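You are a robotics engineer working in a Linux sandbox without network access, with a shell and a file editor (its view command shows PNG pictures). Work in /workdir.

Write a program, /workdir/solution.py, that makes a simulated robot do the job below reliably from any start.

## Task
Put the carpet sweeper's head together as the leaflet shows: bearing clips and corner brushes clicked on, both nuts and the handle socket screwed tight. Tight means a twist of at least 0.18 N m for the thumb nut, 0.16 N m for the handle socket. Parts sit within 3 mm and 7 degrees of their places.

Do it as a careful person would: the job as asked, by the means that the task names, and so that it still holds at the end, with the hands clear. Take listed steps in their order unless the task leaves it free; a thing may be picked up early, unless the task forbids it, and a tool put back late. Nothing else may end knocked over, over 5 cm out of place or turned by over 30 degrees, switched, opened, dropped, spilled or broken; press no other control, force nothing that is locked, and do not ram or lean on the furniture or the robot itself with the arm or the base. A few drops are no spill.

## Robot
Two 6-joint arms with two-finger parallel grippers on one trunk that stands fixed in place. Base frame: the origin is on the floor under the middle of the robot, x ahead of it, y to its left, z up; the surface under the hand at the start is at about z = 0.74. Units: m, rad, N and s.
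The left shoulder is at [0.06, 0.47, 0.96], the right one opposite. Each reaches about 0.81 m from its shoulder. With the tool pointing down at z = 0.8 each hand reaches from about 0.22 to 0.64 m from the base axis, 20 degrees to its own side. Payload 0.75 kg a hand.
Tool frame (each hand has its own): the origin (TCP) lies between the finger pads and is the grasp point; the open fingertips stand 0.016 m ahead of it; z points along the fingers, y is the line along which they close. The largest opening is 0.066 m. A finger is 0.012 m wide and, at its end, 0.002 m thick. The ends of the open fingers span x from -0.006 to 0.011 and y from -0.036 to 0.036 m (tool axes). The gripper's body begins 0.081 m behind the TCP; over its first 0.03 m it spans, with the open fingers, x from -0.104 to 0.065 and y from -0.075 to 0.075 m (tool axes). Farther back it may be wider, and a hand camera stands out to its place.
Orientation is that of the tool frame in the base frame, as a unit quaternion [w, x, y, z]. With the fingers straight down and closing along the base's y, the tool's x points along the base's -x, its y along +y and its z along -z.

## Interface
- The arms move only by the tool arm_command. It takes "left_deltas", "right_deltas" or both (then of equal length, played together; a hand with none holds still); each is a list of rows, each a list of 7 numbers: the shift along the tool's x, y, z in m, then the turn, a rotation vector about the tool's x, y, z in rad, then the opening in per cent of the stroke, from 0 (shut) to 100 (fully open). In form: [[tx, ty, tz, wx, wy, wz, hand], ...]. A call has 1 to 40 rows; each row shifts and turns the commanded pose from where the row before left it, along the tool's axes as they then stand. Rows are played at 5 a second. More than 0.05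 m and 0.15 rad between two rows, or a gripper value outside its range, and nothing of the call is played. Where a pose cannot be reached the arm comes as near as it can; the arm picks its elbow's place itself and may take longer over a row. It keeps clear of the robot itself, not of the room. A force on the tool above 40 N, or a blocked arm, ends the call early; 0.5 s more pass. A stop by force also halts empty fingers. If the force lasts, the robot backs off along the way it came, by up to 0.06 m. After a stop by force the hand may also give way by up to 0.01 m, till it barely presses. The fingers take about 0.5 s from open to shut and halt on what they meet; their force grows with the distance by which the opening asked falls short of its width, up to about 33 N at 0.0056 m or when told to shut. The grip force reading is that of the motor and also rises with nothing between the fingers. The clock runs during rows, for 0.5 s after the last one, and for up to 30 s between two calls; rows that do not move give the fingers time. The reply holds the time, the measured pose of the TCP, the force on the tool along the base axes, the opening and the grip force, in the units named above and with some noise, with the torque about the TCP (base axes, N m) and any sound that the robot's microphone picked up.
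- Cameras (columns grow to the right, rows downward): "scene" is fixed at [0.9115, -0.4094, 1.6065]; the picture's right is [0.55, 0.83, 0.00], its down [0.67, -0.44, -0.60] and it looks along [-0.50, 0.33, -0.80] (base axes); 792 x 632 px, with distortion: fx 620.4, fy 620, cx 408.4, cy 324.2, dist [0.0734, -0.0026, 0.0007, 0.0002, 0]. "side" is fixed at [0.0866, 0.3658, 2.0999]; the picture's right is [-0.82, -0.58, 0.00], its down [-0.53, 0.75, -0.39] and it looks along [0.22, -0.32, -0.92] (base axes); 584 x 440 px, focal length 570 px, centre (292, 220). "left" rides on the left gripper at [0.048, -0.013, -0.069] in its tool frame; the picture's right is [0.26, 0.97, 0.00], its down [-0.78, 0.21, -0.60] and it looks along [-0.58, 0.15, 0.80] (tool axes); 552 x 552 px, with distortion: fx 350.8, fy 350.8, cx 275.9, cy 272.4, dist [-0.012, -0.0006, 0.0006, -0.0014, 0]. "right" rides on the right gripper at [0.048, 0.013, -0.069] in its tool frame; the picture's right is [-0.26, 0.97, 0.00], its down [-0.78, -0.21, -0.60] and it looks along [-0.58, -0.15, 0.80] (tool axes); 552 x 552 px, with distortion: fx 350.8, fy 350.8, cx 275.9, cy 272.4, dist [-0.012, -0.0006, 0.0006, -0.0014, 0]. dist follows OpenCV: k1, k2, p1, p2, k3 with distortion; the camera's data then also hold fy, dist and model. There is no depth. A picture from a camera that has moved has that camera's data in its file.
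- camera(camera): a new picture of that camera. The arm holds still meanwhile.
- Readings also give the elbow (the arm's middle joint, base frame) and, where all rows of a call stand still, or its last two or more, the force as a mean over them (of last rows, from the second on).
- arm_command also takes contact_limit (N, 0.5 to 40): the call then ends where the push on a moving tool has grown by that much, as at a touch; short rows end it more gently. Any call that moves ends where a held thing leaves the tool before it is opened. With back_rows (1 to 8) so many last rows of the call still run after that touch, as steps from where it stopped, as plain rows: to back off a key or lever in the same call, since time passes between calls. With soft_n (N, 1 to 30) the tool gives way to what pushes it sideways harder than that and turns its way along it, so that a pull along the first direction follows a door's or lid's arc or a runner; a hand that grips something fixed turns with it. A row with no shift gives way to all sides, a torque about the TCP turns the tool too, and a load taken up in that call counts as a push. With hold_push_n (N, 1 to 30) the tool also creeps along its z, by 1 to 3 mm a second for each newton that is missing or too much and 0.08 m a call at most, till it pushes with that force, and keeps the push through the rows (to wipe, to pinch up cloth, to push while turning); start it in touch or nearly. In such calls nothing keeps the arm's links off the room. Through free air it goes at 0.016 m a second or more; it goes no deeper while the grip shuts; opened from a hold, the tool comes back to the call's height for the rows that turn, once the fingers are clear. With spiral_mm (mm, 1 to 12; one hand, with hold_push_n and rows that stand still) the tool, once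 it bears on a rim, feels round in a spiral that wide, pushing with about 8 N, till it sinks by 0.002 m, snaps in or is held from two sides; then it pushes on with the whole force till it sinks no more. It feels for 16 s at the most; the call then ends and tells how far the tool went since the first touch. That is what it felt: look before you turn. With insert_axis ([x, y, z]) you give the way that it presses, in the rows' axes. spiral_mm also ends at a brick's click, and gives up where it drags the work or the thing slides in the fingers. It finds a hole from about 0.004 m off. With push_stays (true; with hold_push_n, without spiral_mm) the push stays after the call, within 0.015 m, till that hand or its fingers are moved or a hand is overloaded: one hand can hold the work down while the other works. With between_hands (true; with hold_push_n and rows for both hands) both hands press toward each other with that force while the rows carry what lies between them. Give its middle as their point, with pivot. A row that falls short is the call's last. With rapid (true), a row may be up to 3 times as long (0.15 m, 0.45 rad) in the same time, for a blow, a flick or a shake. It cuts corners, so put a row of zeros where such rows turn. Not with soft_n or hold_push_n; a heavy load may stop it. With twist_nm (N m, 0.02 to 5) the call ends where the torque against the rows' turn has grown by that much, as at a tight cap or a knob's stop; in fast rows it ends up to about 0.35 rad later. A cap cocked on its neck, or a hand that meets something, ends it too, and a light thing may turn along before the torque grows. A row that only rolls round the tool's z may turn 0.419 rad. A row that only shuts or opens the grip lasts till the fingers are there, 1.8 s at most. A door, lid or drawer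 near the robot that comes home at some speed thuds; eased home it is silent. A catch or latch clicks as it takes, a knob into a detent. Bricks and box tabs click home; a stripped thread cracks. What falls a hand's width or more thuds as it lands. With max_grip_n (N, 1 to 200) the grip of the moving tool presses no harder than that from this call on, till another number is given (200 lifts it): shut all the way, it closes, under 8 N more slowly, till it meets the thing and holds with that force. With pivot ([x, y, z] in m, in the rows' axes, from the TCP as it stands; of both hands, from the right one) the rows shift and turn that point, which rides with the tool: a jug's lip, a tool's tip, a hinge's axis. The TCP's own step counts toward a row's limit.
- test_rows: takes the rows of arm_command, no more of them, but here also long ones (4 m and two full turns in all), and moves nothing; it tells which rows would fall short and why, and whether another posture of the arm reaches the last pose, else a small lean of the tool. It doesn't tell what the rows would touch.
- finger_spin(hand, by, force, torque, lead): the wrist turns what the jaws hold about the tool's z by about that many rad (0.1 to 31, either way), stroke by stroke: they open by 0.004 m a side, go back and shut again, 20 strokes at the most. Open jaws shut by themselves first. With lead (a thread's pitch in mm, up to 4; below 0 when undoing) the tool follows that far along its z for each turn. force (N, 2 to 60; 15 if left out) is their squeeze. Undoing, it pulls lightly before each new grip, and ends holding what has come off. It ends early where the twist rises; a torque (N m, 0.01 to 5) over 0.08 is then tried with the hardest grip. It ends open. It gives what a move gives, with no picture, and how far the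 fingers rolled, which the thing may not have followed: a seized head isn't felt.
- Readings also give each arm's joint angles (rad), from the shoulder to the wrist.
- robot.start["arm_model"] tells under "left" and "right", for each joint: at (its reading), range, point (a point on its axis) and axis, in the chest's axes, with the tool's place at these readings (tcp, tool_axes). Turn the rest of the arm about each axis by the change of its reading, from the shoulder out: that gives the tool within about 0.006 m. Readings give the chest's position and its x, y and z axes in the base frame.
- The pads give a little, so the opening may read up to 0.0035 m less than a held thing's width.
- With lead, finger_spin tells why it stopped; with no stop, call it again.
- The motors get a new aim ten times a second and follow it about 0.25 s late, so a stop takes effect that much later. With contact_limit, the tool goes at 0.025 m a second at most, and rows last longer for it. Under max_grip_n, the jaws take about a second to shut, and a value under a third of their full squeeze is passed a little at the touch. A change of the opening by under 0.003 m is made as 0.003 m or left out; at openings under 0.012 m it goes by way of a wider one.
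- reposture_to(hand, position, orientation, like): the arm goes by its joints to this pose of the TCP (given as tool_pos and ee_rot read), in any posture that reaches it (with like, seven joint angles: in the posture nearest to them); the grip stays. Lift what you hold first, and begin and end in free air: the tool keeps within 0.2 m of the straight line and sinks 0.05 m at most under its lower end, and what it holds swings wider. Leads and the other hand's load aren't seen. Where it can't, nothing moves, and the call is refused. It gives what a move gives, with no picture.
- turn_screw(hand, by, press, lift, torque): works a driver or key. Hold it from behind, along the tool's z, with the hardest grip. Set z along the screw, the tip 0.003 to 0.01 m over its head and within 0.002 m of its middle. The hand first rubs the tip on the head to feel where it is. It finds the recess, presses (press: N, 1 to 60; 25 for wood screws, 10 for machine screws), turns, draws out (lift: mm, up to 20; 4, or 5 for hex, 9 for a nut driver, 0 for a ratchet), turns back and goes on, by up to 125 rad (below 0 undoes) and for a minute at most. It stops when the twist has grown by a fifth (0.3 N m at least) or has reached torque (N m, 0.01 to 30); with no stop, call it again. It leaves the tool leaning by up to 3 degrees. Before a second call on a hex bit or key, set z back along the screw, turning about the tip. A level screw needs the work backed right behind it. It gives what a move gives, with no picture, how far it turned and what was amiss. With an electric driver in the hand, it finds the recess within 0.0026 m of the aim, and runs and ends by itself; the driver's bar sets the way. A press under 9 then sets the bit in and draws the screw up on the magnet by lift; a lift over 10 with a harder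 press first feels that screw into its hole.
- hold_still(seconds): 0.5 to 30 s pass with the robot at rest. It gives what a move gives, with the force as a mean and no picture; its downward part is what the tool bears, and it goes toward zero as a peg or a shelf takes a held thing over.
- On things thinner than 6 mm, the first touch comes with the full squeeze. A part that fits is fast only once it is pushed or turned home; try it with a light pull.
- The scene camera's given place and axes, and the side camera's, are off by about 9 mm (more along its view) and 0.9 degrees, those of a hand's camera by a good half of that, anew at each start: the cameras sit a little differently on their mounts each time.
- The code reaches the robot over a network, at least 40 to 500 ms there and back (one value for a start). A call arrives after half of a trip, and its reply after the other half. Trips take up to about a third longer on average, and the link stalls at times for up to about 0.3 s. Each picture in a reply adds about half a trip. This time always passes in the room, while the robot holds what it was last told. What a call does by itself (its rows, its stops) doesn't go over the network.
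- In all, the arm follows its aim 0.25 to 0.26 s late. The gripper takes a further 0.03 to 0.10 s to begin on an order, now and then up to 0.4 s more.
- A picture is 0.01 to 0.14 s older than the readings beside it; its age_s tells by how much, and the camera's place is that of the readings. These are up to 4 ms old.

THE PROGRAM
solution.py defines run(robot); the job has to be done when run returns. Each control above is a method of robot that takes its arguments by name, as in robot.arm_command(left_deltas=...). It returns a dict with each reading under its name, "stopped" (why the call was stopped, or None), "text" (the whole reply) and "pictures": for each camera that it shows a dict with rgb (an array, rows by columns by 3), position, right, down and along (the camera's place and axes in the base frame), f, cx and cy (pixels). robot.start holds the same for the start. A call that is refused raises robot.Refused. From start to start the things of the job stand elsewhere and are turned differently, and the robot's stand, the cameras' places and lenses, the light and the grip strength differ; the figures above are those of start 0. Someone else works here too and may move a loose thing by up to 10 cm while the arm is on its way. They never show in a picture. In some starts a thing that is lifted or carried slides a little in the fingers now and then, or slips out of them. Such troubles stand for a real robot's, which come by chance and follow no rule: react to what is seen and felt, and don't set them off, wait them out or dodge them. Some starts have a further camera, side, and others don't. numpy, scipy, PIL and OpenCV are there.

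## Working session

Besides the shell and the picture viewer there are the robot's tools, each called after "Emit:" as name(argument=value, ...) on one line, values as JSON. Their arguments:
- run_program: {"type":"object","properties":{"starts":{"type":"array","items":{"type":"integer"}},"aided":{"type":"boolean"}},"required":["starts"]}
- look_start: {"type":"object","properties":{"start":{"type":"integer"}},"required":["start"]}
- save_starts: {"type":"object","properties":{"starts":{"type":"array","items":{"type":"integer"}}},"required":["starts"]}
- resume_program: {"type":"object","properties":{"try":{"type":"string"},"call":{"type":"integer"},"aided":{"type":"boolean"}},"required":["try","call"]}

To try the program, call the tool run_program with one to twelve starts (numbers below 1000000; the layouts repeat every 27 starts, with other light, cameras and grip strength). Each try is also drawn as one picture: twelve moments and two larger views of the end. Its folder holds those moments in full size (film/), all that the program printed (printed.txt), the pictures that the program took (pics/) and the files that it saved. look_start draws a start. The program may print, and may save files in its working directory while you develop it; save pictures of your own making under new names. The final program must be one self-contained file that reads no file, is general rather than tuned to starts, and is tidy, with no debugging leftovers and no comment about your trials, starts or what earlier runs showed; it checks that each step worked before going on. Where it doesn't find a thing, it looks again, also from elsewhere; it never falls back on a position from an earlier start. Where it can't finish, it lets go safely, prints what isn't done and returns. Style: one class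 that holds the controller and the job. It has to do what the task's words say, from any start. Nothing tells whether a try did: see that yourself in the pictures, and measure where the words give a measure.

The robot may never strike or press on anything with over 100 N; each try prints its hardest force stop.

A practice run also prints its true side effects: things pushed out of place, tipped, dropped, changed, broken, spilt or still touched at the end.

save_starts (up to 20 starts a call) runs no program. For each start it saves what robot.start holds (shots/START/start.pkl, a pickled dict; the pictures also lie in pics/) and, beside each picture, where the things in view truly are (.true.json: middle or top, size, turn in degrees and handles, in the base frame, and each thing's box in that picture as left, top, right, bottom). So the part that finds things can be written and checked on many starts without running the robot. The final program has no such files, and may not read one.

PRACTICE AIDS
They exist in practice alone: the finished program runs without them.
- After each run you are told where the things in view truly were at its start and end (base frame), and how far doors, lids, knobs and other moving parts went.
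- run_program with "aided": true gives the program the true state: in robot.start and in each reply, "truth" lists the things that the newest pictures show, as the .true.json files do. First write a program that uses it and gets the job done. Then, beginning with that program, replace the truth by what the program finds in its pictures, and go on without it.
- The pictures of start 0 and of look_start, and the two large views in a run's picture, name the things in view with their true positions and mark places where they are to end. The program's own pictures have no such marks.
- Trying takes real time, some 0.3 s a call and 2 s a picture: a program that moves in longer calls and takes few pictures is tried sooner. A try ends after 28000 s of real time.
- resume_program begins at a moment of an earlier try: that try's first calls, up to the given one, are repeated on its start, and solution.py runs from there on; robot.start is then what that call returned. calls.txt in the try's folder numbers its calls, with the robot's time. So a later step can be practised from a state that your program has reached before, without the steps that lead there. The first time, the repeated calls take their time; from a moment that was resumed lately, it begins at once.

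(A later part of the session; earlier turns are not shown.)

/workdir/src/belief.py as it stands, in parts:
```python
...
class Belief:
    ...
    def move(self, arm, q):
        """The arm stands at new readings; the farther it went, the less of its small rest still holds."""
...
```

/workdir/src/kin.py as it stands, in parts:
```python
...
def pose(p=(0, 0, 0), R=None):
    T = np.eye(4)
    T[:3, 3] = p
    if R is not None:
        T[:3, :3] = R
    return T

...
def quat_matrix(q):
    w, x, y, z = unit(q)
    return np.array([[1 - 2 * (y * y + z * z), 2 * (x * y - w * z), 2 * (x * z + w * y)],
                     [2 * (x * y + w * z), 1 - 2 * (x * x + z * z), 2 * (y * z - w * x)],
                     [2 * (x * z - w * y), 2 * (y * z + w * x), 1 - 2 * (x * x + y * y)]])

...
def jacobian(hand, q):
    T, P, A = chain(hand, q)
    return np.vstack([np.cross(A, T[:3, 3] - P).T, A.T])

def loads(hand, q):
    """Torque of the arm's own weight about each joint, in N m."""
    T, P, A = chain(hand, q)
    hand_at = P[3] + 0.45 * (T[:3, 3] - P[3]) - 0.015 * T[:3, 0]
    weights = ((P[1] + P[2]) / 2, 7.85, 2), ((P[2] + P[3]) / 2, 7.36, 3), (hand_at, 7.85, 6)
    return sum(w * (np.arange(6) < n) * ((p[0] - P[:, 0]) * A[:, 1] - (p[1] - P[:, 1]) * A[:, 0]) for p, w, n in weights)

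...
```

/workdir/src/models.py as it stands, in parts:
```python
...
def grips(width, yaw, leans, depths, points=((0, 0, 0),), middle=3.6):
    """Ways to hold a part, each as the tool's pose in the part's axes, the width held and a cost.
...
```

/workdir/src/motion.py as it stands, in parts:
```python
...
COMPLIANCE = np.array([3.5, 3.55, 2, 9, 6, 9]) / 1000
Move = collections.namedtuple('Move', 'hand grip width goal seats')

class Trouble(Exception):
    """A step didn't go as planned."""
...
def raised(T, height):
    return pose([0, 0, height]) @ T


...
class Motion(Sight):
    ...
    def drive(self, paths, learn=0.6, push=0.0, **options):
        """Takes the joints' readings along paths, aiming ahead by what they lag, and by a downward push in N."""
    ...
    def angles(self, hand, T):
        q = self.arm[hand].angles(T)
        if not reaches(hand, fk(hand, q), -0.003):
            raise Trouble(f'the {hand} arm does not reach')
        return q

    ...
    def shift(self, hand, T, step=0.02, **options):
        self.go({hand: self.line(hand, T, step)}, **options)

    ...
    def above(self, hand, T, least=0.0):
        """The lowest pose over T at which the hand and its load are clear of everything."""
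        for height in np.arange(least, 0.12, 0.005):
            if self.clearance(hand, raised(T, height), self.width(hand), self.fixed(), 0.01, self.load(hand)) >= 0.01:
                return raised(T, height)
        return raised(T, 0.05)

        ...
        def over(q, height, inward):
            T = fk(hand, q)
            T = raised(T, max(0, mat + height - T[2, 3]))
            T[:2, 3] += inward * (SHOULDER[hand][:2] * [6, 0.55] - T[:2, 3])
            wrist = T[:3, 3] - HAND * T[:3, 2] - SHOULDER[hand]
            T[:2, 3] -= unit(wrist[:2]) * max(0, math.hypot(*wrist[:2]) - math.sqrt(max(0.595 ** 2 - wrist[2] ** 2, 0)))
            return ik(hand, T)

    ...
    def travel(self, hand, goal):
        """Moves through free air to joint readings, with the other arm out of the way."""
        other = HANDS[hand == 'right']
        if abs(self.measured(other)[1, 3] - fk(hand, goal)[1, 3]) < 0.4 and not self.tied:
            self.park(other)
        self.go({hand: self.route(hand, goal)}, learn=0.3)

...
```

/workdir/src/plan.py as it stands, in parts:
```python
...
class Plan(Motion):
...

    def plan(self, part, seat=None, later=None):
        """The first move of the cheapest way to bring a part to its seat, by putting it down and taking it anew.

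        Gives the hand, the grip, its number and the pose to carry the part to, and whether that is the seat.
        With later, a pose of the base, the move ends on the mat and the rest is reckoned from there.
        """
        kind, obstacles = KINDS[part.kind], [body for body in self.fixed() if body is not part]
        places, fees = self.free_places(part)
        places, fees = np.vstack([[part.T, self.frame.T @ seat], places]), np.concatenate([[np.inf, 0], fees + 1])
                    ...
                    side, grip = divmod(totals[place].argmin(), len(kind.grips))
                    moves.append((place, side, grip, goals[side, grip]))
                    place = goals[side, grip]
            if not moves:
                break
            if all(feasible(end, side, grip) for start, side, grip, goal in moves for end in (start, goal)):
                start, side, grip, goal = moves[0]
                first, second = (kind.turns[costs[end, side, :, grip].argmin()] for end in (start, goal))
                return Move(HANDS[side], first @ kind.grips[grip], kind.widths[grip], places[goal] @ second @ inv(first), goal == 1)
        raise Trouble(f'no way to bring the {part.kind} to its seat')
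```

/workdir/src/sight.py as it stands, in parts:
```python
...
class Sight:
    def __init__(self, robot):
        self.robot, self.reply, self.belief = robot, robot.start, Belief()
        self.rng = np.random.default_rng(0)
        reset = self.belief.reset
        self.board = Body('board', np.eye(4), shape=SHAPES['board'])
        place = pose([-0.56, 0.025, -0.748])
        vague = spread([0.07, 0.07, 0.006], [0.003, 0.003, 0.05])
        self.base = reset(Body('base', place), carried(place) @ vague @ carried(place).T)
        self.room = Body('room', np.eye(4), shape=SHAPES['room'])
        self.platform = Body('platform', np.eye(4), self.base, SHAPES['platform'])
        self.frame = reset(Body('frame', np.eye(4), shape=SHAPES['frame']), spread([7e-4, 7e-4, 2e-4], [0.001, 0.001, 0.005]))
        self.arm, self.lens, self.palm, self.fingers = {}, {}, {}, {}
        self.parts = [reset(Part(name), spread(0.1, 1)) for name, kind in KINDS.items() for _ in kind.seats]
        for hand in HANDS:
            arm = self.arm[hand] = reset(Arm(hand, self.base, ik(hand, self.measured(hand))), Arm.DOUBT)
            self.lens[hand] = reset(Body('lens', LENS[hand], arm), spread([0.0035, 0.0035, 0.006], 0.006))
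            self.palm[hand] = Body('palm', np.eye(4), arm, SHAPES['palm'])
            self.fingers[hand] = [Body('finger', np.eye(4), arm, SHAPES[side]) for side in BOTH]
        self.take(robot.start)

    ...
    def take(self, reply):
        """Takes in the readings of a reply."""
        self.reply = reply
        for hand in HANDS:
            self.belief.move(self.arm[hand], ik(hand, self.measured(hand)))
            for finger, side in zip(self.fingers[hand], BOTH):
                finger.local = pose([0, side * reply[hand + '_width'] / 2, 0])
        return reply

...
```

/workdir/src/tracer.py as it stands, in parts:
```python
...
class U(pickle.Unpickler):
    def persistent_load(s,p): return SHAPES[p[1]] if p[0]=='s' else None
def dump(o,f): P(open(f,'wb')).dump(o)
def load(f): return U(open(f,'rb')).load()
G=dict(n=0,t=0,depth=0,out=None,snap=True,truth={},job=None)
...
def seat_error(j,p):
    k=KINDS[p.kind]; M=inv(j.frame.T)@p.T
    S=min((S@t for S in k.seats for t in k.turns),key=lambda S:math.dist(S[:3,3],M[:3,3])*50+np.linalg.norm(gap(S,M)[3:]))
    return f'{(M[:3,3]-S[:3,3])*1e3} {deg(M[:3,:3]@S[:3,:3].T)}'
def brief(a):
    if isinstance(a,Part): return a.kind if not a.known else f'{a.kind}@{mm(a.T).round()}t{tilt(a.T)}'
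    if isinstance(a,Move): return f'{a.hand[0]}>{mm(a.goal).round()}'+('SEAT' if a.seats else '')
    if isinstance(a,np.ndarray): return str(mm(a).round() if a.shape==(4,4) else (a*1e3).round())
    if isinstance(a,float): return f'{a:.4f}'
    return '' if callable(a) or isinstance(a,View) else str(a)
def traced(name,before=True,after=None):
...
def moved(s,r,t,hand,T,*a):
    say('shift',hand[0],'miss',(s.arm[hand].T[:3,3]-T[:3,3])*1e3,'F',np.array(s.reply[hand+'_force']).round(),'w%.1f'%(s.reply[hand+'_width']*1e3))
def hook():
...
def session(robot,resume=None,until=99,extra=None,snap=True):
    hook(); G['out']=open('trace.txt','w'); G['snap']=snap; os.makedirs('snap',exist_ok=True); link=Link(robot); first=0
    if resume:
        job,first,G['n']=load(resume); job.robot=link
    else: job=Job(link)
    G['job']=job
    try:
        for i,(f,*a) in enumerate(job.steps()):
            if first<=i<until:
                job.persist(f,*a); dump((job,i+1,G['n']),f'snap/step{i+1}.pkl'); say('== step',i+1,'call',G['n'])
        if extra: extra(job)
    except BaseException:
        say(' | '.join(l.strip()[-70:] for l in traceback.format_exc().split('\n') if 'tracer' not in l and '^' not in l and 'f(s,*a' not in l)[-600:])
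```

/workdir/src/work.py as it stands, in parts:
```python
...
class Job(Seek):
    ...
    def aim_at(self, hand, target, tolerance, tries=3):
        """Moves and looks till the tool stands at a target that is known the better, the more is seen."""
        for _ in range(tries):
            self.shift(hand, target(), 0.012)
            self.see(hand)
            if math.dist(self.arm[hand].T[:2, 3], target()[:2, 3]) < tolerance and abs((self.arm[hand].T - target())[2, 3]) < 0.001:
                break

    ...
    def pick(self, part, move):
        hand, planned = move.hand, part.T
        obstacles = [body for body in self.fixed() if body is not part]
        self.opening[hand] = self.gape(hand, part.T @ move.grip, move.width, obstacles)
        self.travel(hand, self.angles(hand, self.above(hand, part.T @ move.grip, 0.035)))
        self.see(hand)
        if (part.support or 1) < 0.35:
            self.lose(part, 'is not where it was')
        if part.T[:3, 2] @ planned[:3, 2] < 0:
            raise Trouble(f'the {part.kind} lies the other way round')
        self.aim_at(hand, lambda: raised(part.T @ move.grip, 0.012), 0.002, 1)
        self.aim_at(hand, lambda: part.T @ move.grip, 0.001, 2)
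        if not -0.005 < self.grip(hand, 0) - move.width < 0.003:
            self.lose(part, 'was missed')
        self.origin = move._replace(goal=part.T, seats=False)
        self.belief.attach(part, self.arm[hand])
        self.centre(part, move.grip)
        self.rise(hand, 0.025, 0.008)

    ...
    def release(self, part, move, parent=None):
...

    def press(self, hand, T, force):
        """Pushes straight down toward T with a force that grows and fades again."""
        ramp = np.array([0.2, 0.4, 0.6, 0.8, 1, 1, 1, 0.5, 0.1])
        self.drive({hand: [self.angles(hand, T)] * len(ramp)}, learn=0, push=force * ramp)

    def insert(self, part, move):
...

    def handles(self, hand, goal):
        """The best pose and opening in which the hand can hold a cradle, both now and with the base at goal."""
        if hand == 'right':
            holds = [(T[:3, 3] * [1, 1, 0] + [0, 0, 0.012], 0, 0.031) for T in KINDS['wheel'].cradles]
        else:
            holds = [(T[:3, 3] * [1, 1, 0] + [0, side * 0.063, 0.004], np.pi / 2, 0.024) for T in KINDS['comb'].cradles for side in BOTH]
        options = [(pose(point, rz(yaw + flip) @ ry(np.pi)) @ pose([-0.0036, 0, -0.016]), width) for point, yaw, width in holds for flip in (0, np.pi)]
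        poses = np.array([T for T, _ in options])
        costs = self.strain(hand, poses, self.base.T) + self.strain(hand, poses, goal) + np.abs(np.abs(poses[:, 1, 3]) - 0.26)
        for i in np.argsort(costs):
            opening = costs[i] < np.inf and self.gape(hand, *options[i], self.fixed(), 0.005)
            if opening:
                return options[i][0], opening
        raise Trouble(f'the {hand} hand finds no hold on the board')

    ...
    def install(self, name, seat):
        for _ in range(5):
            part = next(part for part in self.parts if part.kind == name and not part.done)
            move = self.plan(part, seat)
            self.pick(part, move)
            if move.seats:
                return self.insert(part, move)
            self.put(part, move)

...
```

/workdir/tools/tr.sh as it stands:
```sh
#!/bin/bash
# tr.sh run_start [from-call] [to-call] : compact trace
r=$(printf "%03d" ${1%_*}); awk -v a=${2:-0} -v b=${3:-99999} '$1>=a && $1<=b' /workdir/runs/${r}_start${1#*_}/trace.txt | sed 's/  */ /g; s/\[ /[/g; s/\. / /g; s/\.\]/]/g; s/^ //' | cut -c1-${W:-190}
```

View /workdir/runs/018_start7/film.png

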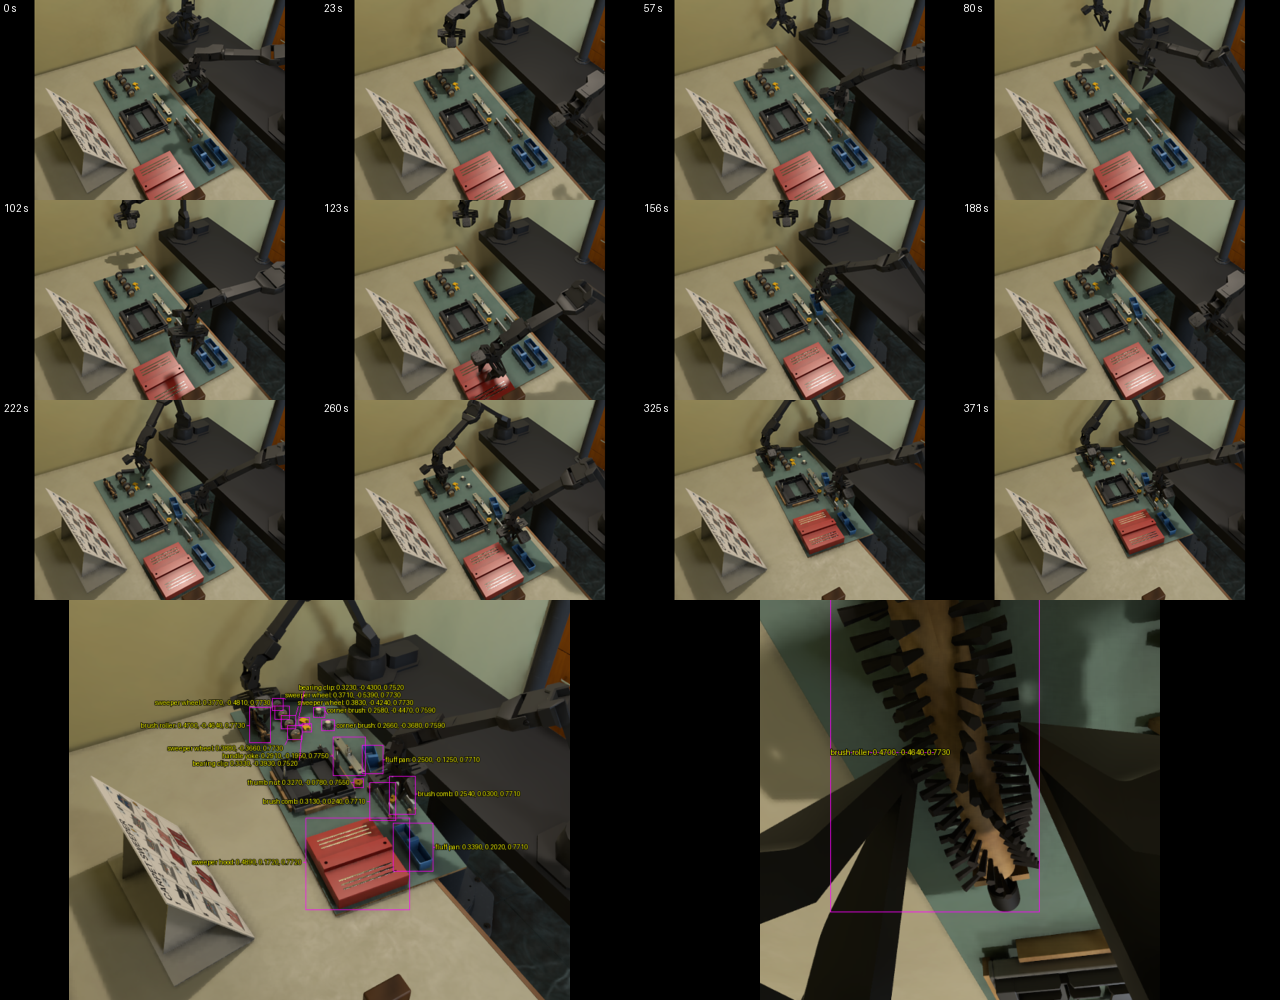

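```bash
cd /workdir; cat > tools/sub.py <<'E'
def sub(f,a,b,n=1):
    f='/workdir/src/'+f+'.py'; s=open(f).read(); assert a in s,(f,a); open(f,'w').write(s.replace(a,b,n))
E
cat > tools/go.sh <<'E'
#!/bin/bash
# go.sh "args to session"
cat > /workdir/solution.py <<F
import sys; sys.path.insert(0,'/workdir/src')
from tracer import *
def run(robot): session(robot,$1)
F
E
chmod +x tools/go.sh; PYTHONPATH=tools python - <<'E'
from sub import sub
sub('models',"grips(18, 90, 45, (8,))","grips(40, 90, 45, (5,))")
sub('models',"(-61, 61), 19, ANY","(-61, 61), 19.8, ANY")
sub('tracer',"        job,first,G['n']=load(resume)","        X=int(os.getcwd().split('start')[-1].split('_')[0]); run,step=resume[X] if isinstance(resume,dict) else resume\n        job,first,G['n']=load(f'/workdir/runs/{run:03d}_start{X}/snap/step{step}.pkl')")
E
tools/go.sh "resume=(18,3),until=10"; grep "step 3" runs/018_*/trace.txt; tail -n +155 runs/018_start7/calls.txt | head -12 | cut -c1-100
cat > /tmp/mech.py <<'E'
import sys; sys.path[:0]=['/workdir/src']
from tracer import *
import glob
np.set_printoptions(precision=2)
D=[]
for f in glob.glob('/workdir/runs/01[89]*/mech.pkl'):
    f=open(f,'rb')
    while 1:
        try: D+=pickle.load(f)
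        except EOFError: break
E_,T_,L_=[],[],[]
for h,aim,r in D:
    q=ik(h,pose(r['_tool_pos'] if '_tool_pos' in r else r['tool_pos'],quat_matrix(r['ee_rot'])))
    E_.append(aim-q); T_.append(-jacobian(h,q).T@np.r_[r['force'],r['moment']]); L_.append(loads(h,q))
E_,T_,L_=map(np.array,(E_,T_,L_)); print(len(E_))
for k in range(6):
    A=np.c_[E_[:,k],L_[:,k],np.ones(len(E_))]; c=np.linalg.lstsq(A,T_[:,k],rcond=None)[0]; print(k,'K',c,'C',1e3/c[0],'res',np.std(A@c-T_[:,k]),np.std(T_[:,k]))
E
OMP_NUM_THREADS=1 python /tmp/mech.py
```

```text
runs/018_start0/trace.txt: 179   320  == step 3 call 179
runs/018_start5/trace.txt: 157   288  == step 3 call 157
runs/018_start7/trace.txt: 163   279  == step 3 call 163
155 269.2 s arm_command
156 270.1 s reposture_to
157 271.0 s reposture_to
158 272.1 s arm_command
159 273.6 s arm_command
160 276.0 s arm_command
161 276.2 s camera
162 279.0 s arm_command
163 279.1 s camera
164 283.7 s arm_command
165 283.8 s camera
166 285.8 s arm_command
431
0 K [100.27   0.    -0.03] C 9.973059316603662 res 0.4715839559605668 0.6668366948321005
1 K [135.46  -0.11   3.59] C 7.38209304504779 res 2.261484775063489 3.9330914321516164
2 K [234.53   0.28   0.28] C 4.263902286958939 res 1.4302596455294505 2.1771234397530335
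3 K [34.1   0.2  -0.03] C 29.325803515956533 res 0.2163575293850703 0.26103961131580605
4 K [92.15  2.84 -0.11] C 10.851772887630622 res 1.3352132147663485 1.6703030137400146
5 K [ 3.7   0.27 -0.01] C 270.6302171916891 res 0.04306615162122707 0.04739234960614682
```

Emit:
resume_program(try="018_start7", call=163, aided=true)

```text
start 7: the program ran to its end; ended at 636 s after 256 calls; force stops 0; side effects: none; picture: runs/019_start7/film.png
truly, at the start (base frame, m): brush roller middle [0.67, -0.285, 0.773], turned 0.0 degrees; sweeper wheel middle [0.579, -0.195, 0.773], turned 0.0 degrees; sweeper wheel middle [0.579, -0.253, 0.773], turned 0.0 degrees; fluff pan middle [0.472, 0.365, 0.771], turned -90.0 degrees; brush comb middle [0.465, 0.185, 0.771], turned -90.0 degrees; sweeper wheel middle [0.579, -0.311, 0.773], turned 0.0 degrees; sweeper wheel middle [0.579, -0.369, 0.773], turned 0.0 degrees; fluff pan middle [0.402, 0.365, 0.771], turned -90.0 degrees; brush comb middle [0.405, 0.185, 0.771], turned -90.0 degrees; sweeper hood middle [0.686, 0.376, 0.771], turned 90.0 degrees; handle yoke middle [0.465, -0.035, 0.775], turned 0.0 degrees; bearing clip middle [0.521, -0.265, 0.752], turned -59.0 degrees; corner brush middle [0.414, -0.386, 0.759], turned -91.0 degrees; thumb nut middle [0.489, 0.085, 0.755], turned -81.0 degrees; bearing clip middle [0.527, -0.228, 0.752], turned -87.0 degrees; corner brush middle [0.405, -0.274, 0.759], turned 12.0 degrees
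truly, at the end (base frame, m): brush roller middle [0.441, -0.149, 0.775], turned -6.0 degrees; sweeper wheel middle [0.482, -0.068, 0.775], turned -6.0 degrees; sweeper wheel middle [0.466, -0.236, 0.783], turned -1.0 degrees; fluff pan middle [0.338, 0.202, 0.771], turned -96.0 degrees; brush comb middle [0.312, 0.024, 0.771], turned -96.0 degrees; sweeper wheel middle [0.418, -0.061, 0.775], turned 5.0 degrees; sweeper wheel middle [0.401, -0.231, 0.775], turned -6.0 degrees; fluff pan middle [0.248, -0.124, 0.771], turned 69.0 degrees; brush comb middle [0.253, 0.03, 0.771], turned -96.0 degrees; sweeper hood middle [0.489, 0.172, 0.772], turned 84.0 degrees; handle yoke middle [0.29, -0.195, 0.775], turned -6.0 degrees; bearing clip middle [0.448, -0.078, 0.79], turned -95.0 degrees; corner brush middle [0.256, -0.446, 0.759], turned -172.0 degrees; thumb nut middle [0.326, -0.078, 0.755], turned -87.0 degrees; bearing clip middle [0.433, -0.221, 0.79], turned 85.0 degrees; corner brush middle [0.264, -0.367, 0.759], turned -108.0 degrees
```

```bash
cd /workdir; W=200 tools/tr.sh 19_7 | head -150
```

```text
163 0 install roller [0 0 27]
163 0 plan roller@[60 -310 25]t0 r>[-0 0 27]SEAT lean 0 0 goal tilt 0 cpu 0.0
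163 0 pick roller@[60 -310 25]t0 r>[-0 0 27]SEAT
165 283 see r b0.77 f0.71 roller s0.82 [59.7 -310.1 24.9] t0
166 285 shift r miss [-0.6 -0.9 -0.8] F [2 0 4] w55.8
167 285 see r b0.76 f0.71 roller s0.86 [59.7 -310.1 24.9] t0
168 287 shift r miss [-0.3 -0.5 -0 ] F [2 -0 4] w55.8
169 287 see r b0.77 f0.75 roller s0.86 [59.7 -310.1 24.9] t0
170 289 grip r 0.0 -> 39.3
171 291 shift r miss [-0.1 0.2 0.4] F [-0 -0 -6] w39.3
171 291 insert roller@[59 -310 60]t0 r>[-0 0 27]SEAT
174 298 see r b0.75 f0.67 roller s0.81 err [0 -0.2 37.1] [-0.3 0.1 0.1] in hand [2.9 0 10.1]
175 301 shift r miss [0.1 0.7 -0.6] F [1 1 2] w39.3
176 301 see r b0.68 f0.68 roller s0.86 err [0.6 0.3 13.1] [-0.4 0.1 0.1] in hand [3.1 0 10.2]
177 302 shift r miss [-1 -0.8 -2.3] F [9 9 -4] w39.3
178 302 see r b0.75 f0.68 roller s0.85 err [-0.1 -0.9 12.2] [-0 0.2 0.1] in hand [3.2 0 10.2]
179 303 shift r miss [-0.2 -0.1 0.2] F [-3 -2 -4] w39.3
180 303 see r b0.66 f0.67 roller s0.86 err [0.9 -0.1 14.5] [0.1 0.1 0.1] in hand [3.3 0 10.2]
181 305 shift r miss [0.8 -0.2 1.1] F [-8 -6 4] w39.3
182 305 see r b0.73 f0.65 roller s0.78 err [1.5 -0 7 ] [0.1 0.1 0 ] in hand [3.5 -0 10.2]
183 308 shift r miss [0.4 0.5 2.1] F [1 1 6] w39.3
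184 308 see r b0.78 f0.62 roller s0.80 err [0.9 0.6 0.1] [-0 -0.1 -0 ] in hand [3.6 -0 10.2]
184 308 release roller@[1 1 27]t0 r>[-0 0 27]SEAT <shapes.Body object at 0x7f4274d59450>
185 309 grip r 50.0 -> 50.4
186 312 shift r miss [1.8 1.6 3.5] F [2 2 -5] w50.4
187 312 see r b0.74 f0.65 roller s0.74 err [0.9 0.2 0.3] [0.3 -0 -0.1]
187 312 == step 4 call 187
187 312 install clip [0 72 42]
187 312 plan clip@[-89 -290 4]t90 r>[54 -178 4] lean 0 0 goal tilt 90 cpu 14.1
187 312 pick clip@[-89 -290 4]t90 r>[54 -178 4]
189 332 see r b0.68 f0.00 clip s0.78 [-89.2 -289.9 4.4] t90
190 334 shift r miss [-0.5 0.7 -0.8] F [1 0 4] w38.4
191 334 see r b0.68 f0.00 clip s0.80 [-89.2 -289.9 4.4] t90
192 336 shift r miss [-0.2 0.5 0.1] F [2 0 3] w38.4
193 336 see r b0.64 f0.00 clip s0.77 [-89.1 -290 4.4] t90
194 337 shift r miss [-0.4 0.7 -0.1] F [1 1 4] w38.4
195 337 see r b0.65 f0.00 clip s0.76 [-89.1 -290 4.4] t90
196 338 grip r 0.0 -> 20.7
197 340 shift r miss [0.8 0.3 0.8] F [-1 -0 -7] w20.7
197 340 put clip@[-89 -290 30]t90 r>[54 -178 4]
199 343 see r b0.70 f0.00 clip s0.73 [55.7 -177.6 29.2] t89 in hand [8.6 -0 13 ]
200 345 shift r miss [-1 -0.5 -0.7] F [-5 -2 4] w20.7
201 345 see r b0.72 f0.00 clip s0.75 [53.7 -178.6 8.5] t89 in hand [8.6 -0.1 13 ]
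202 347 shift r miss [-0.8 1 0.3] F [-4 -0 7] w20.7
202 347 release clip@[53 -177 4]t90 r>[54 -178 4]
203 348 grip r 32.0 -> 31.8
204 350 shift r miss [1.5 0.9 2.3] F [4 2 -5] w31.8
205 350 see r b0.73 f0.00 clip s0.84 [53.9 -177.1 4.4] t90
205 350 plan clip@[54 -177 4]t90 r>[54 -178 14] lean 45 45 goal tilt 0 cpu 1.5
205 350 pick clip@[54 -177 4]t90 r>[54 -178 14]
207 359 see r b0.74 f0.72 clip s0.77 [53.8 -177.2 4.3] t90
208 362 shift r miss [-0.5 0.4 -0.3] F [-7 0 4] w37.8
209 362 see r b0.64 f0.72 clip s0.77 [53.8 -177.2 4.3] t90
210 363 shift r miss [-0.8 0.3 0.1] F [-6 0 5] w37.8
211 363 see r b0.65 f0.69 clip s0.67 [53.8 -177.2 4.4] t90
212 365 grip r 0.0 -> 20.7
213 367 shift r miss [0.7 0.5 0.8] F [8 1 -6] w20.7
213 367 put clip@[54 -177 30]t90 r>[54 -178 14]
215 374 see r b0.77 f0.79 clip s0.69 [52.2 -178.2 36.5] t0 in hand [0.2 -0 20.7]
216 376 shift r miss [0.3 -0.4 -0.7] F [-6 -0 2] w20.7
217 376 see r b0.77 f0.84 clip s0.72 [55.4 -178.3 17.9] t0 in hand [0.2 -0 20.8]
218 378 shift r miss [0.7 -0.2 0.7] F [-6 -1 4] w20.7
218 378 release clip@[55 -178 14]t0 r>[54 -178 14]
219 378 grip r 32.0 -> 31.8
220 381 shift r miss [0.8 0.9 1.2] F [7 0 -6] w31.8
221 381 see r b0.77 f0.77 clip s0.82 [55.2 -178.6 13.9] t0
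221 381 plan clip@[55 -179 14]t0 r>[0 72 42]SEAT lean 0 0 goal tilt 0 cpu 1.1
221 381 pick clip@[55 -179 14]t0 r>[0 72 42]SEAT
223 385 see r b0.71 f0.00 clip s0.83 [55.4 -178.5 13.9] t0
224 387 shift r miss [0.2 0.8 -0.2] F [2 1 3] w37.8
225 387 see r b0.70 f0.00 clip s0.82 [55.5 -178.4 13.9] t0
226 389 shift r miss [-0.4 0.9 0.7] F [1 1 3] w37.8
227 389 see r b0.71 f0.00 clip s0.81 [55.6 -178.3 13.9] t0
228 390 grip r 0.0 -> 20.7
229 392 shift r miss [1 0.4 0.4] F [2 0 -5] w20.7
229 392 insert clip@[56 -178 39]t0 r>[0 72 42]SEAT
231 396 see r b0.78 f0.65 clip s0.70 err [0.7 -1.2 34.3] [0.1 -0.1 -0.1] in hand [3 0 15.1] socket:0.29
232 398 shift r miss [-0.6 -1.3 -0.8] F [-2 -2 3] w20.7
233 398 see r b0.77 f0.66 clip s0.73 err [0.2 -1.2 9.4] [-0.5 -0.1 0.1] in hand [3 0 15]
234 400 shift r miss [0.2 0.1 -1.2] F [-10 -10 1] w20.7
235 400 see r b0.77 f0.67 clip s0.71 err [1.1 0.1 9.4] [-0.5 -0 0 ] in hand [3 0 15]
236 401 shift r miss [0.5 0.4 1.3] F [11 10 -3] w20.7
237 401 see r b0.80 f0.68 clip s0.73 err [1.7 0.6 12.2] [-0.3 -0.2 0.2] in hand [3 0.1 15 ]
238 403 shift r miss [-0.4 0.2 -0.2] F [0 -0 2] w20.7
239 403 see r b0.80 f0.69 clip s0.73 err [0.4 0.3 2.1] [-0.4 0.1 0.2] in hand [3 0.1 15 ]
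240 405 shift r miss [-0.1 0.3 2.9] F [-1 -2 9] w20.7
241 405 see r b0.79 f0.68 clip s0.71 err [0.6 0.4 0.9] [-0.4 0.1 0.1] in hand [3 0.1 15 ]
241 405 press right [0 69 56] 10
242 408 !! arm_command heard: snap
243 408 see r b0.78 f0.70 clip s0.70 err [0.2 0.2 -0.4] [-0.2 0.1 0.1] in hand [3 0 15]
243 408 press right [0 69 56] 20
245 411 see r b0.79 f0.72 clip s0.72 err [0.1 0.1 -0.2] [-0.3 0.2 0.1] in hand [3 0 15]
245 411 press right [0 69 56] 30
247 414 see r b0.80 f0.65 clip s0.70 err [0.3 0.5 -0.4] [-0.4 0.1 0.1] in hand [3 0 14.9]
247 414 release clip@[0 72 41]t0 r>[0 72 42]SEAT <shapes.Body object at 0x7f4274d59450>
248 415 grip r 32.0 -> 31.8
249 418 shift r miss [0.8 0.5 0.4] F [-1 0 -5] w31.8
250 418 see r b0.77 f0.65 clip s0.84 err [0.2 -0.1 -0.3] [-0.3 0.2 0.3] socket:0.18
250 418 == step 5 call 250
250 418 install clip [0 -72 42]
250 418 plan clip@[-83 -252 4]t90 r>[54 -178 4] lean 0 0 goal tilt 90 cpu 1.4
250 418 pick clip@[-83 -252 4]t90 r>[54 -178 4]
252 423 see r b0.67 f0.00 clip s0.80 [-83.3 -252.7 4.4] t90
253 426 shift r miss [-0.2 -0 -0.6] F [2 2 4] w27.9
254 426 see r b0.67 f0.00 clip s0.79 [-83.3 -252.8 4.4] t90
255 427 shift r miss [-0.4 -0.7 -1 ] F [2 -0 4] w27.9
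256 427 see r b0.65 f0.00 clip s0.76 [-83.3 -252.8 4.4] t90
257 429 grip r 0.0 -> 20.7
258 431 shift r miss [0.3 1 0.2] F [-1 -1 -6] w20.7
258 431 put clip@[-84 -252 30]t90 r>[54 -178 4]
260 433 see r b0.70 f0.00 clip s0.72 [54.4 -178.7 28.3] t89 in hand [8.8 -0.1 12 ]
261 435 shift r miss [0.9 -0.9 -0.8] F [-6 -3 4] w20.7
262 435 see r b0.71 f0.00 clip s0.73 [55.9 -178.7 8.5] t89 in hand [8.8 -0.1 12.1]
263 437 shift r miss [0 1.6 0.7] F [-2 -1 6] w20.7
263 437 release clip@[54 -176 5]t90 r>[54 -178 4]
264 438 grip r 32.0 -> 31.8
265 440 shift r miss [1.1 0.6 0.9] F [-0 0 -6] w31.8
266 440 see r b0.70 f0.00 clip s0.81 [54.9 -176.3 4.4] t90
266 440 plan clip@[55 -176 4]t90 r>[54 -194 14] lean 45 45 goal tilt 0 cpu 1.3
266 440 pick clip@[55 -176 4]t90 r>[54 -194 14]
268 449 see r b0.74 f0.70 clip s0.76 [54.9 -176.4 4.3] t90
269 451 shift r miss [0.4 0.2 -0.5] F [-6 0 4] w37.8
270 451 see r b0.68 f0.71 clip s0.73 [54.8 -176.2 4.4] t90
271 453 shift r miss [-0.3 0.3 -0.6] F [-6 1 3] w37.8
272 453 see r b0.49 f0.65 clip s0.73 [54.9 -176.3 4.4] t90
273 454 shift r miss [0.7 -0.2 -0.8] F [4 -1 -5] w37.8
274 454 see r b0.34 f0.31 clip s0.00 [54.9 -176.3 4.4] t90 clip:0.23 hood:0.31
275 456 grip r 0.0 -> 20.7
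276 458 shift r miss [-0.1 0.5 0.9] F [6 0 -7] w20.7
276 458 put clip@[55 -176 30]t90 r>[54 -194 14]
278 464 see r b0.78 f0.81 clip s0.66 [53.1 -193.2 36.2] t0 in hand [-1.9 -0 20.6]
279 466 shift r miss [-0 0.2 -0.2] F [-6 1 4] w20.7
280 466 see r b0.75 f0.80 clip s0.66 [55 -193.6 18 ] t1 in hand [-2 -0.1 20.9]
281 468 shift r miss [2.4 0.2 0.7] F [-3 1 4] w20.7
281 468 release clip@[56 -194 14]t0 r>[54 -194 14]
282 469 grip r 32.0 -> 31.8
283 472 shift r miss [1.3 0.1 0.1] F [8 0 -4] w31.8
284 472 see r b0.79 f0.80 clip s0.77 [57.3 -194.1 14 ] t0
284 472 plan clip@[57 -194 14]t0 r>[0 -71 42]SEAT lean 0 0 goal tilt 0 cpu 1.1
284 472 pick clip@[57 -194 14]t0 r>[0 -71 42]SEAT
286 476 see r b0.71 f0.00 clip s0.81 [57.4 -194 13.9] t0
287 478 shift r miss [0.4 -0.4 -0.2] F [2 0 3] w37.8
288 478 see r b0.72 f0.00 clip s0.81 [57.4 -193.9 13.9] t0
289 480 shift r miss [-0.4 0.2 -0.3] F [1 0 3] w37.8
290 480 see r b0.73 f0.00 clip s0.80 [57.4 -193.9 13.9] t0
291 481 grip r 0.0 -> 20.7
292 483 shift r miss [0.8 0.7 0.9] F [-1 -0 -5] w20.7
292 483 insert clip@[59 -193 40]t0 r>[0 -71 42]SEAT
294 490 see r b0.84 f0.62 clip s0.70 err [1 -0.1 28.3] [-1.5 -0.2 -0.5] in hand [2.9 -0 14.9]
295 492 shift r miss [0.5 0.9 -0.6] F [1 1 4] w20.7
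```

```bash
cd /workdir; W=130 tools/tr.sh 19_7 295 | grep -v "^[0-9]* [0-9]* shift.*w3[01]\." | sed 's/ b0\.[0-9]* / /' | awk '/ insert|press/{p=1} /== step/{p=0;print} p||/!!/' | head -120
```

```text
304 499 press right [0 -69 57] 10
306 502 see r f0.67 clip s0.67 err [0.7 0.7 0.2] [0.2 0.1 0 ] in hand [2.8 -0.1 15.2]
306 502 press right [0 -69 57] 20
307 504 !! arm_command heard: snap
308 504 see r f0.68 clip s0.67 err [0.1 0.4 -0.8] [-0 0.4 0 ] in hand [2.7 -0.1 15.2]
308 504 press right [0 -69 57] 30
310 507 see r f0.65 clip s0.67 err [0.2 0.6 -0.9] [-0.1 0.4 -0.1] in hand [2.7 -0.1 15.2]
310 507 release clip@[0 -71 41]t0 r>[0 -71 42]SEAT <shapes.Body object at 0x7f4274d59450>
311 509 grip r 32.0 -> 31.8
313 511 see r f0.62 clip s0.83 err [0.2 0.6 -0.9] [-0.7 -0 0.3]
313 511 == step 6 call 313
323 525 insert wheel@[-31 -218 65]t0 r>[32 85 27]SEAT
325 529 see r f0.71 wheel s0.70 err [0.5 1.2 61.2] [-0.1 1.2 -0.3] in hand [3.5 -0.1 25.3]
326 531 shift r miss [1.1 1.6 0 ] F [2 1 3] w12.9
327 531 see r f0.65 wheel s0.65 err [2.3 1.6 16.4] [0.1 -0.1 0.1] in hand [3.5 -0.1 25.4]
328 533 shift r miss [1.2 1.3 1.1] F [12 12 -3] w12.9
329 533 see r f0.66 wheel s0.65 err [2.5 1.4 18.6] [0.3 -0.6 -0 ] in hand [3.5 -0.1 25.3]
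330 534 shift r miss [1.1 1.4 2 ] F [4 6 -3] w12.9
331 534 see r f0.66 wheel s0.65 err [2.1 1.6 18.7] [0.4 -0.7 -0.1] in hand [3.5 -0.2 25.4]
332 536 shift r miss [-0.5 1.1 1.5] F [2 3 3] w12.9
333 536 see r f0.64 wheel s0.62 err [0.5 1.4 9.8] [0.5 -0.3 -0 ] in hand [3.5 -0.2 25.4]
334 538 shift r miss [-0.3 0 2 ] F [-2 -1 7] w12.9
335 538 see r f0.68 wheel s0.58 err [0.7 0.1 0 ] [0.1 -0.3 -0 ] in hand [3.5 -0.2 25.4]
335 538 release wheel@[33 85 27]t0 r>[32 85 27]SEAT <shapes.Body object at 0x7f4274d59450>
336 540 grip r 18.6 -> 18.9
337 542 shift r miss [1.2 1.2 2.1] F [1 0 -4] w18.9
338 542 see r f0.71 wheel s0.69 err [0.5 0.5 0.4] [0.4 -0.3 0.2]
338 542 == step 7 call 338
346 555 insert wheel@[-30 -336 66]t0 r>[-32 85 27]SEAT
348 559 see r f0.68 wheel s0.69 err [0.5 -1.1 60.8] [-0.1 1.2 0 ] in hand [4.3 0 25.7]
349 561 shift r miss [0.9 0.7 -0.4] F [2 3 2] w12.9
350 561 see r f0.66 wheel s0.67 err [1.7 0.4 16 ] [-0 -0.3 -0 ] in hand [4.2 -0 25.6]
351 563 shift r miss [-0.1 -0.7 -1.7] F [7 8 -3] w12.9
352 563 see r f0.69 wheel s0.67 err [0.9 -0.9 14.9] [-0.3 -0.2 -0 ] in hand [4.2 -0 25.6]
353 564 shift r miss [0.2 0.4 0.8] F [-2 -2 -4] w12.9
354 564 see r f0.67 wheel s0.66 err [1.4 0.3 17.4] [-0.1 -0.3 0.2] in hand [4.2 -0 25.6]
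355 566 shift r miss [-0.5 0.9 0.8] F [2 3 3] w12.9
356 566 see r f0.68 wheel s0.64 err [0.7 1 9 ] [-0.1 0 0.2] in hand [4.2 -0 25.5]
357 568 shift r miss [-0.4 1.8 3.8] F [-2 -1 9] w12.9
358 568 see r f0.69 wheel s0.62 err [0.4 1.5 1.6] [-0 -0.1 0.1] in hand [4.2 -0 25.5]
358 568 release wheel@[-31 87 29]t0 r>[-32 85 27]SEAT <shapes.Body object at 0x7f4274d59450>
359 569 grip r 24.6 -> 24.9
360 572 shift r miss [2 1.4 1.8] F [2 2 -4] w24.9
361 572 see r f0.65 wheel s0.65 err [0.3 1.3 1.3] [2.1 -0.1 -0 ]
361 572 == step 8 call 361
371 585 insert wheel@[-30 -278 65]t0 r>[32 -85 27]SEAT
373 587 see r f0.68 wheel s0.69 err [1.4 0 60.3] [0.2 1 -0 ] in hand [4.7 0.1 25.5]
374 590 shift r miss [1 0.8 0.7] F [1 -0 3] w12.9
375 590 see r f0.71 wheel s0.70 err [1.9 0.7 17 ] [0.1 0 0.3] in hand [4.6 0 25.4]
376 591 shift r miss [-0 0.2 -1.2] F [5 2 -0] w12.9
377 591 see r f0.68 wheel s0.69 err [1.1 0.2 15.5] [-0.1 -0.1 0.2] in hand [4.6 0 25.5]
378 592 shift r miss [-0.4 0.4 -0.4] F [1 1 -5] w12.9
379 592 see r f0.69 wheel s0.70 err [0.8 0.3 16.5] [-0.1 -0.2 0.2] in hand [4.6 0 25.5]
380 594 shift r miss [0.2 1.3 2.1] F [0 0 8] w12.9
381 594 see r f0.68 wheel s0.66 err [1.4 1.3 10.3] [0.2 -0.2 0.1] in hand [4.6 0 25.5]
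382 596 shift r miss [0.9 0.9 10.2] F [-11 -6 17] w12.9
383 596 see r f0.71 wheel s0.65 err [2.4 1.2 8.2] [0.3 -0.3 -0 ] in hand [4.6 0 25.4]
383 596 release wheel@[35 -83 35]t0 r>[32 -85 27]SEAT <shapes.Body object at 0x7f4274d59450>
384 598 grip r 24.6 -> 24.6
385 600 shift r miss [1.3 1.3 2 ] F [-0 -0 -5] w24.9
386 600 see r f0.68 wheel s0.66 err [2.3 1.3 8 ] [0.7 -0.5 0 ]
386 600 == step 9 call 386
396 613 insert wheel@[-29 -395 65]t0 r>[-32 -85 27]SEAT
398 616 see r f0.67 wheel s0.72 err [0.4 1 61.5] [0.1 1.1 0.3] in hand [4.3 0 26.7]
399 619 shift r miss [0.8 0.9 0.4] F [2 1 4] w12.9
400 619 see r f0.65 wheel s0.72 err [1.8 0.8 17.2] [-0.1 -0.2 -0.1] in hand [4.3 -0 26.5]
401 620 shift r miss [0.2 0.7 0.2] F [1 1 4] w12.9
402 620 see r f0.64 wheel s0.65 err [1.6 0.7 16.7] [-0 -0.4 -0.1] in hand [4.3 -0 26.5]
403 622 shift r miss [-0.3 0.3 -0.7] F [-0 -0 2] w12.9
404 622 see r f0.66 wheel s0.68 err [0.9 0.3 15.6] [-0.1 -0.3 -0.1] in hand [4.3 -0 26.4]
405 624 shift r miss [0.1 0.7 2.8] F [0 -0 10] w12.9
406 624 see r f0.65 wheel s0.67 err [1.3 0.6 11.2] [0 -0.4 -0.1] in hand [4.3 -0 26.4]
407 625 shift r miss [-0.5 0.2 0.5] F [-1 0 -6] w12.9
408 625 see r f0.66 wheel s0.69 err [0.7 0.2 17 ] [0.2 -0.1 0.2] in hand [4.3 -0 26.4]
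409 626 shift r miss [0.6 0.1 1.5] F [-7 -6 1] w12.9
410 626 see r f0.67 wheel s0.68 err [1.8 0.3 17.6] [0.1 -0.2 0.3] in hand [4.3 -0 26.4]
411 628 shift r miss [0.4 0.6 -0.3] F [2 1 3] w12.9
412 628 see r f0.66 wheel s0.67 err [1.7 0.7 16.1] [0.2 -0.2 0.1] in hand [4.3 0 26.4]
413 630 shift r miss [-0.3 -0.4 -1.7] F [-1 -0 3] w12.9
414 630 see r f0.64 wheel s0.65 err [0.7 -0.1 7 ] [-0.1 0.2 0.1] in hand [4.4 0 26.4]
415 632 shift r miss [-0.5 -0.1 2.3] F [-3 -2 10] w12.9
416 632 see r f0.67 wheel s0.63 err [0.5 0.1 0.4] [-0.1 0.2 -0 ] in hand [4.3 -0 26.4]
416 632 release wheel@[-31 -84 27]t0 r>[-32 -85 27]SEAT <shapes.Body object at 0x7f4274d59450>
417 634 grip r 24.6 -> 24.9
418 636 shift r miss [1.5 1.4 0.6] F [1 0 -4] w24.9
419 636 see r f0.69 wheel s0.69 err [0.6 0.1 0.2] [0.1 0.2 0.1]
419 636 == step 10 call 419
```

```bash
cd /workdir; PYTHONPATH=tools python - <<'E'
from sub import sub
s=open('src/work.py').read(); a=s.index("    def press("); b=s.index("    def handles(")
s=s[:a]+'''    def over(self, part, seat, height):
        """The pose of the tool at which the part that it holds stands so high over a seat of the frame."""
        return raised(self.frame.T @ seat, height) @ inv(part.local)

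    def offset(self, part, seat):
        """How far a part stands from a seat, along the frame's axes."""
        return (inv(self.frame.T) @ part.T - seat)[:3, 3]

    def feel(self, hand, part, seat, radius):
        """Rubs the part on what stops it, in a spiral about where it should go in."""
        T, share = self.over(part, seat, self.offset(part, seat)[2] - 0.001), np.linspace(0, 1, 24)
        spiral = radius * np.minimum(share / 0.7, (1 - share) / 0.1).clip(0, 1) * np.exp(6j * np.pi * share)
        self.go({hand: [self.angles(hand, pose([p.real, p.imag, 0]) @ T) for p in spiral]}, learn=0, push=4)

    def lower(self, hand, part, seat, end):
        """Lets the part down to a height over its seat, bit by bit; False if it stays caught on the way."""
        radii = [0.003, 0.0018]
        while (height := self.offset(part, seat)[2]) > end + 0.001:
            goal = max(height - 0.007, end - 0.002)
            self.shift(hand, self.over(part, seat, goal), 0.004, learn=0)
            if self.offset(part, seat)[2] > (height + goal) / 2:
                self.see(hand)
                if self.offset(part, seat)[2] > end + 0.0015:
                    if not radii:
                        return False
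                    self.feel(hand, part, seat, radii.pop())
                else:
                    break
        return True

    def press(self, hand, T, force):
        """Pushes straight down toward T with a force that grows and fades again."""
        ramp = np.array([0.2, 0.4, 0.6, 0.8, 1, 1, 1, 0.5, 0.1])
        self.drive({hand: [self.angles(hand, T)] * len(ramp)}, learn=0, push=force * ramp)

    def insert(self, part, move):
        hand, kind, seat = move.hand, KINDS[part.kind], move.seat
        self.travel(hand, self.angles(hand, self.above(hand, self.over(part, seat, kind.entry + 0.012))))
        self.see(hand)
        self.clicked = False
        for attempt in range(4):
            self.aim_at(hand, lambda: self.over(part, seat, kind.entry + 0.003), 0.0008, 2)
            if self.lower(hand, part, seat, 0.002 if part.kind in ('clip', 'brush') else 0):
                break
        else:
            raise Trouble(f'the {part.kind} does not go in')
        if part.kind in ('clip', 'brush'):
            for force in (14, 24, 32):
                if not self.clicked:
                    self.press(hand, self.over(part, seat, 0), force)
            self.see(hand)
        self.release(part, move, self.frame)
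        part.done = True

'''+s[b:]
open('src/work.py','w').write(s)
sub('motion',"'hand grip width goal seats'","'hand grip width goal seat'")
sub('plan',"places[goal] @ second @ inv(first), goal == 1)","places[goal] @ second @ inv(first),\n                            seat @ second @ inv(first) if goal == 1 else None)")
sub('work',"seats=False","seat=None")
sub('work',"if move.seats:","if move.seat is not None:")
sub('sight',"        self.reply = reply\n","        self.reply = reply\n        self.clicked |= any(sound in reply['text'].partition('heard:')[2] for sound in ('snap', 'click'))\n")
sub('sight',"        self.rng =","        self.clicked = False\n        self.rng =")
sub('tracer',"if a.seats else","if a.seat is not None else")
sub('tracer',"    G['job']=job\n","    G['job']=job; job.clicked=False\n")
sub('tracer',"isinstance(a,View)","isinstance(a,(View,Body))")
sub('tracer',"""'w%.1f'%(s.reply[hand+'_width']*1e3))""","""'w%.1f'%(s.reply[hand+'_width']*1e3),seat_error(s,p) if (p:=s.load(hand)) and min(math.dist(S[:2,3],p.T[:2,3]) for S in KINDS[p.kind].seats)<.012 else '')""")
sub('tracer',"    def persistent_load","    def find_class(s,m,n):\n        return super().find_class(m,n)\n    def persistent_load")
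E
cat > tools/ins.sh <<'E'
#!/bin/bash
# ins.sh run_start [from] [to]: only insertions and troubles
W=${W:-140} /workdir/tools/tr.sh "$@" | sed 's/ b0\.[0-9]* / /; s/ in hand.*//; s/ w[0-9.]* / /' | awk '/ insert /{p=1} /== step/{p=0;print} (p&&!/ grip | release /)||/!!|TROUBLE|Traceback| plan /'
E
chmod +x tools/ins.sh; tools/go.sh "resume=(19,6),until=18"
```

```text
(no output)
```

Emit:
resume_program(try="019_start7", call=313, aided=true)

```text
start 7: the program ran to its end; ended at 1508 s after 614 calls; force stops 0; side effects: sweep comb1 is still touched; picture: runs/020_start7/film.png
truly, at the start (base frame, m): brush roller middle [0.67, -0.285, 0.773], turned 0.0 degrees; sweeper wheel middle [0.579, -0.195, 0.773], turned 0.0 degrees; sweeper wheel middle [0.579, -0.253, 0.773], turned 0.0 degrees; fluff pan middle [0.472, 0.365, 0.771], turned -90.0 degrees; brush comb middle [0.465, 0.185, 0.771], turned -90.0 degrees; sweeper wheel middle [0.579, -0.311, 0.773], turned 0.0 degrees; sweeper wheel middle [0.579, -0.369, 0.773], turned 0.0 degrees; fluff pan middle [0.402, 0.365, 0.771], turned -90.0 degrees; brush comb middle [0.405, 0.185, 0.771], turned -90.0 degrees; sweeper hood middle [0.686, 0.376, 0.771], turned 90.0 degrees; handle yoke middle [0.465, -0.035, 0.775], turned 0.0 degrees; bearing clip middle [0.521, -0.265, 0.752], turned -59.0 degrees; corner brush middle [0.414, -0.386, 0.759], turned -91.0 degrees; thumb nut middle [0.489, 0.085, 0.755], turned -81.0 degrees; bearing clip middle [0.527, -0.228, 0.752], turned -87.0 degrees; corner brush middle [0.405, -0.274, 0.759], turned 12.0 degrees
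truly, at the end (base frame, m): brush roller middle [0.443, -0.149, 0.775], turned -6.0 degrees; sweeper wheel middle [0.483, -0.069, 0.775], turned -5.0 degrees; sweeper wheel middle [0.466, -0.239, 0.777], turned -2.0 degrees; fluff pan middle [0.495, -0.155, 0.783], turned -96.0 degrees; brush comb middle [0.314, 0.025, 0.771], turned -96.0 degrees; sweeper wheel middle [0.42, -0.063, 0.775], turned -6.0 degrees; sweeper wheel middle [0.402, -0.231, 0.775], turned -6.0 degrees; fluff pan middle [0.393, -0.144, 0.783], turned 84.0 degrees; brush comb middle [0.471, -0.163, 0.794], turned -95.0 degrees; sweeper hood middle [0.49, 0.173, 0.772], turned 84.0 degrees; handle yoke middle [0.291, -0.194, 0.775], turned -6.0 degrees; bearing clip middle [0.45, -0.079, 0.79], turned -95.0 degrees; corner brush middle [0.258, -0.446, 0.759], turned -172.0 degrees; thumb nut middle [0.327, -0.077, 0.755], turned -87.0 degrees; bearing clip middle [0.435, -0.222, 0.79], turned 85.0 degrees; corner brush middle [0.266, -0.367, 0.759], turned -108.0 degrees
Setback: the comb does not go in.
Setback: the comb does not go in.
Setback: the comb does not go in.
Setback: the comb does not go in.
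Setback: the comb does not go in.
Setback: the comb does not go in.
```

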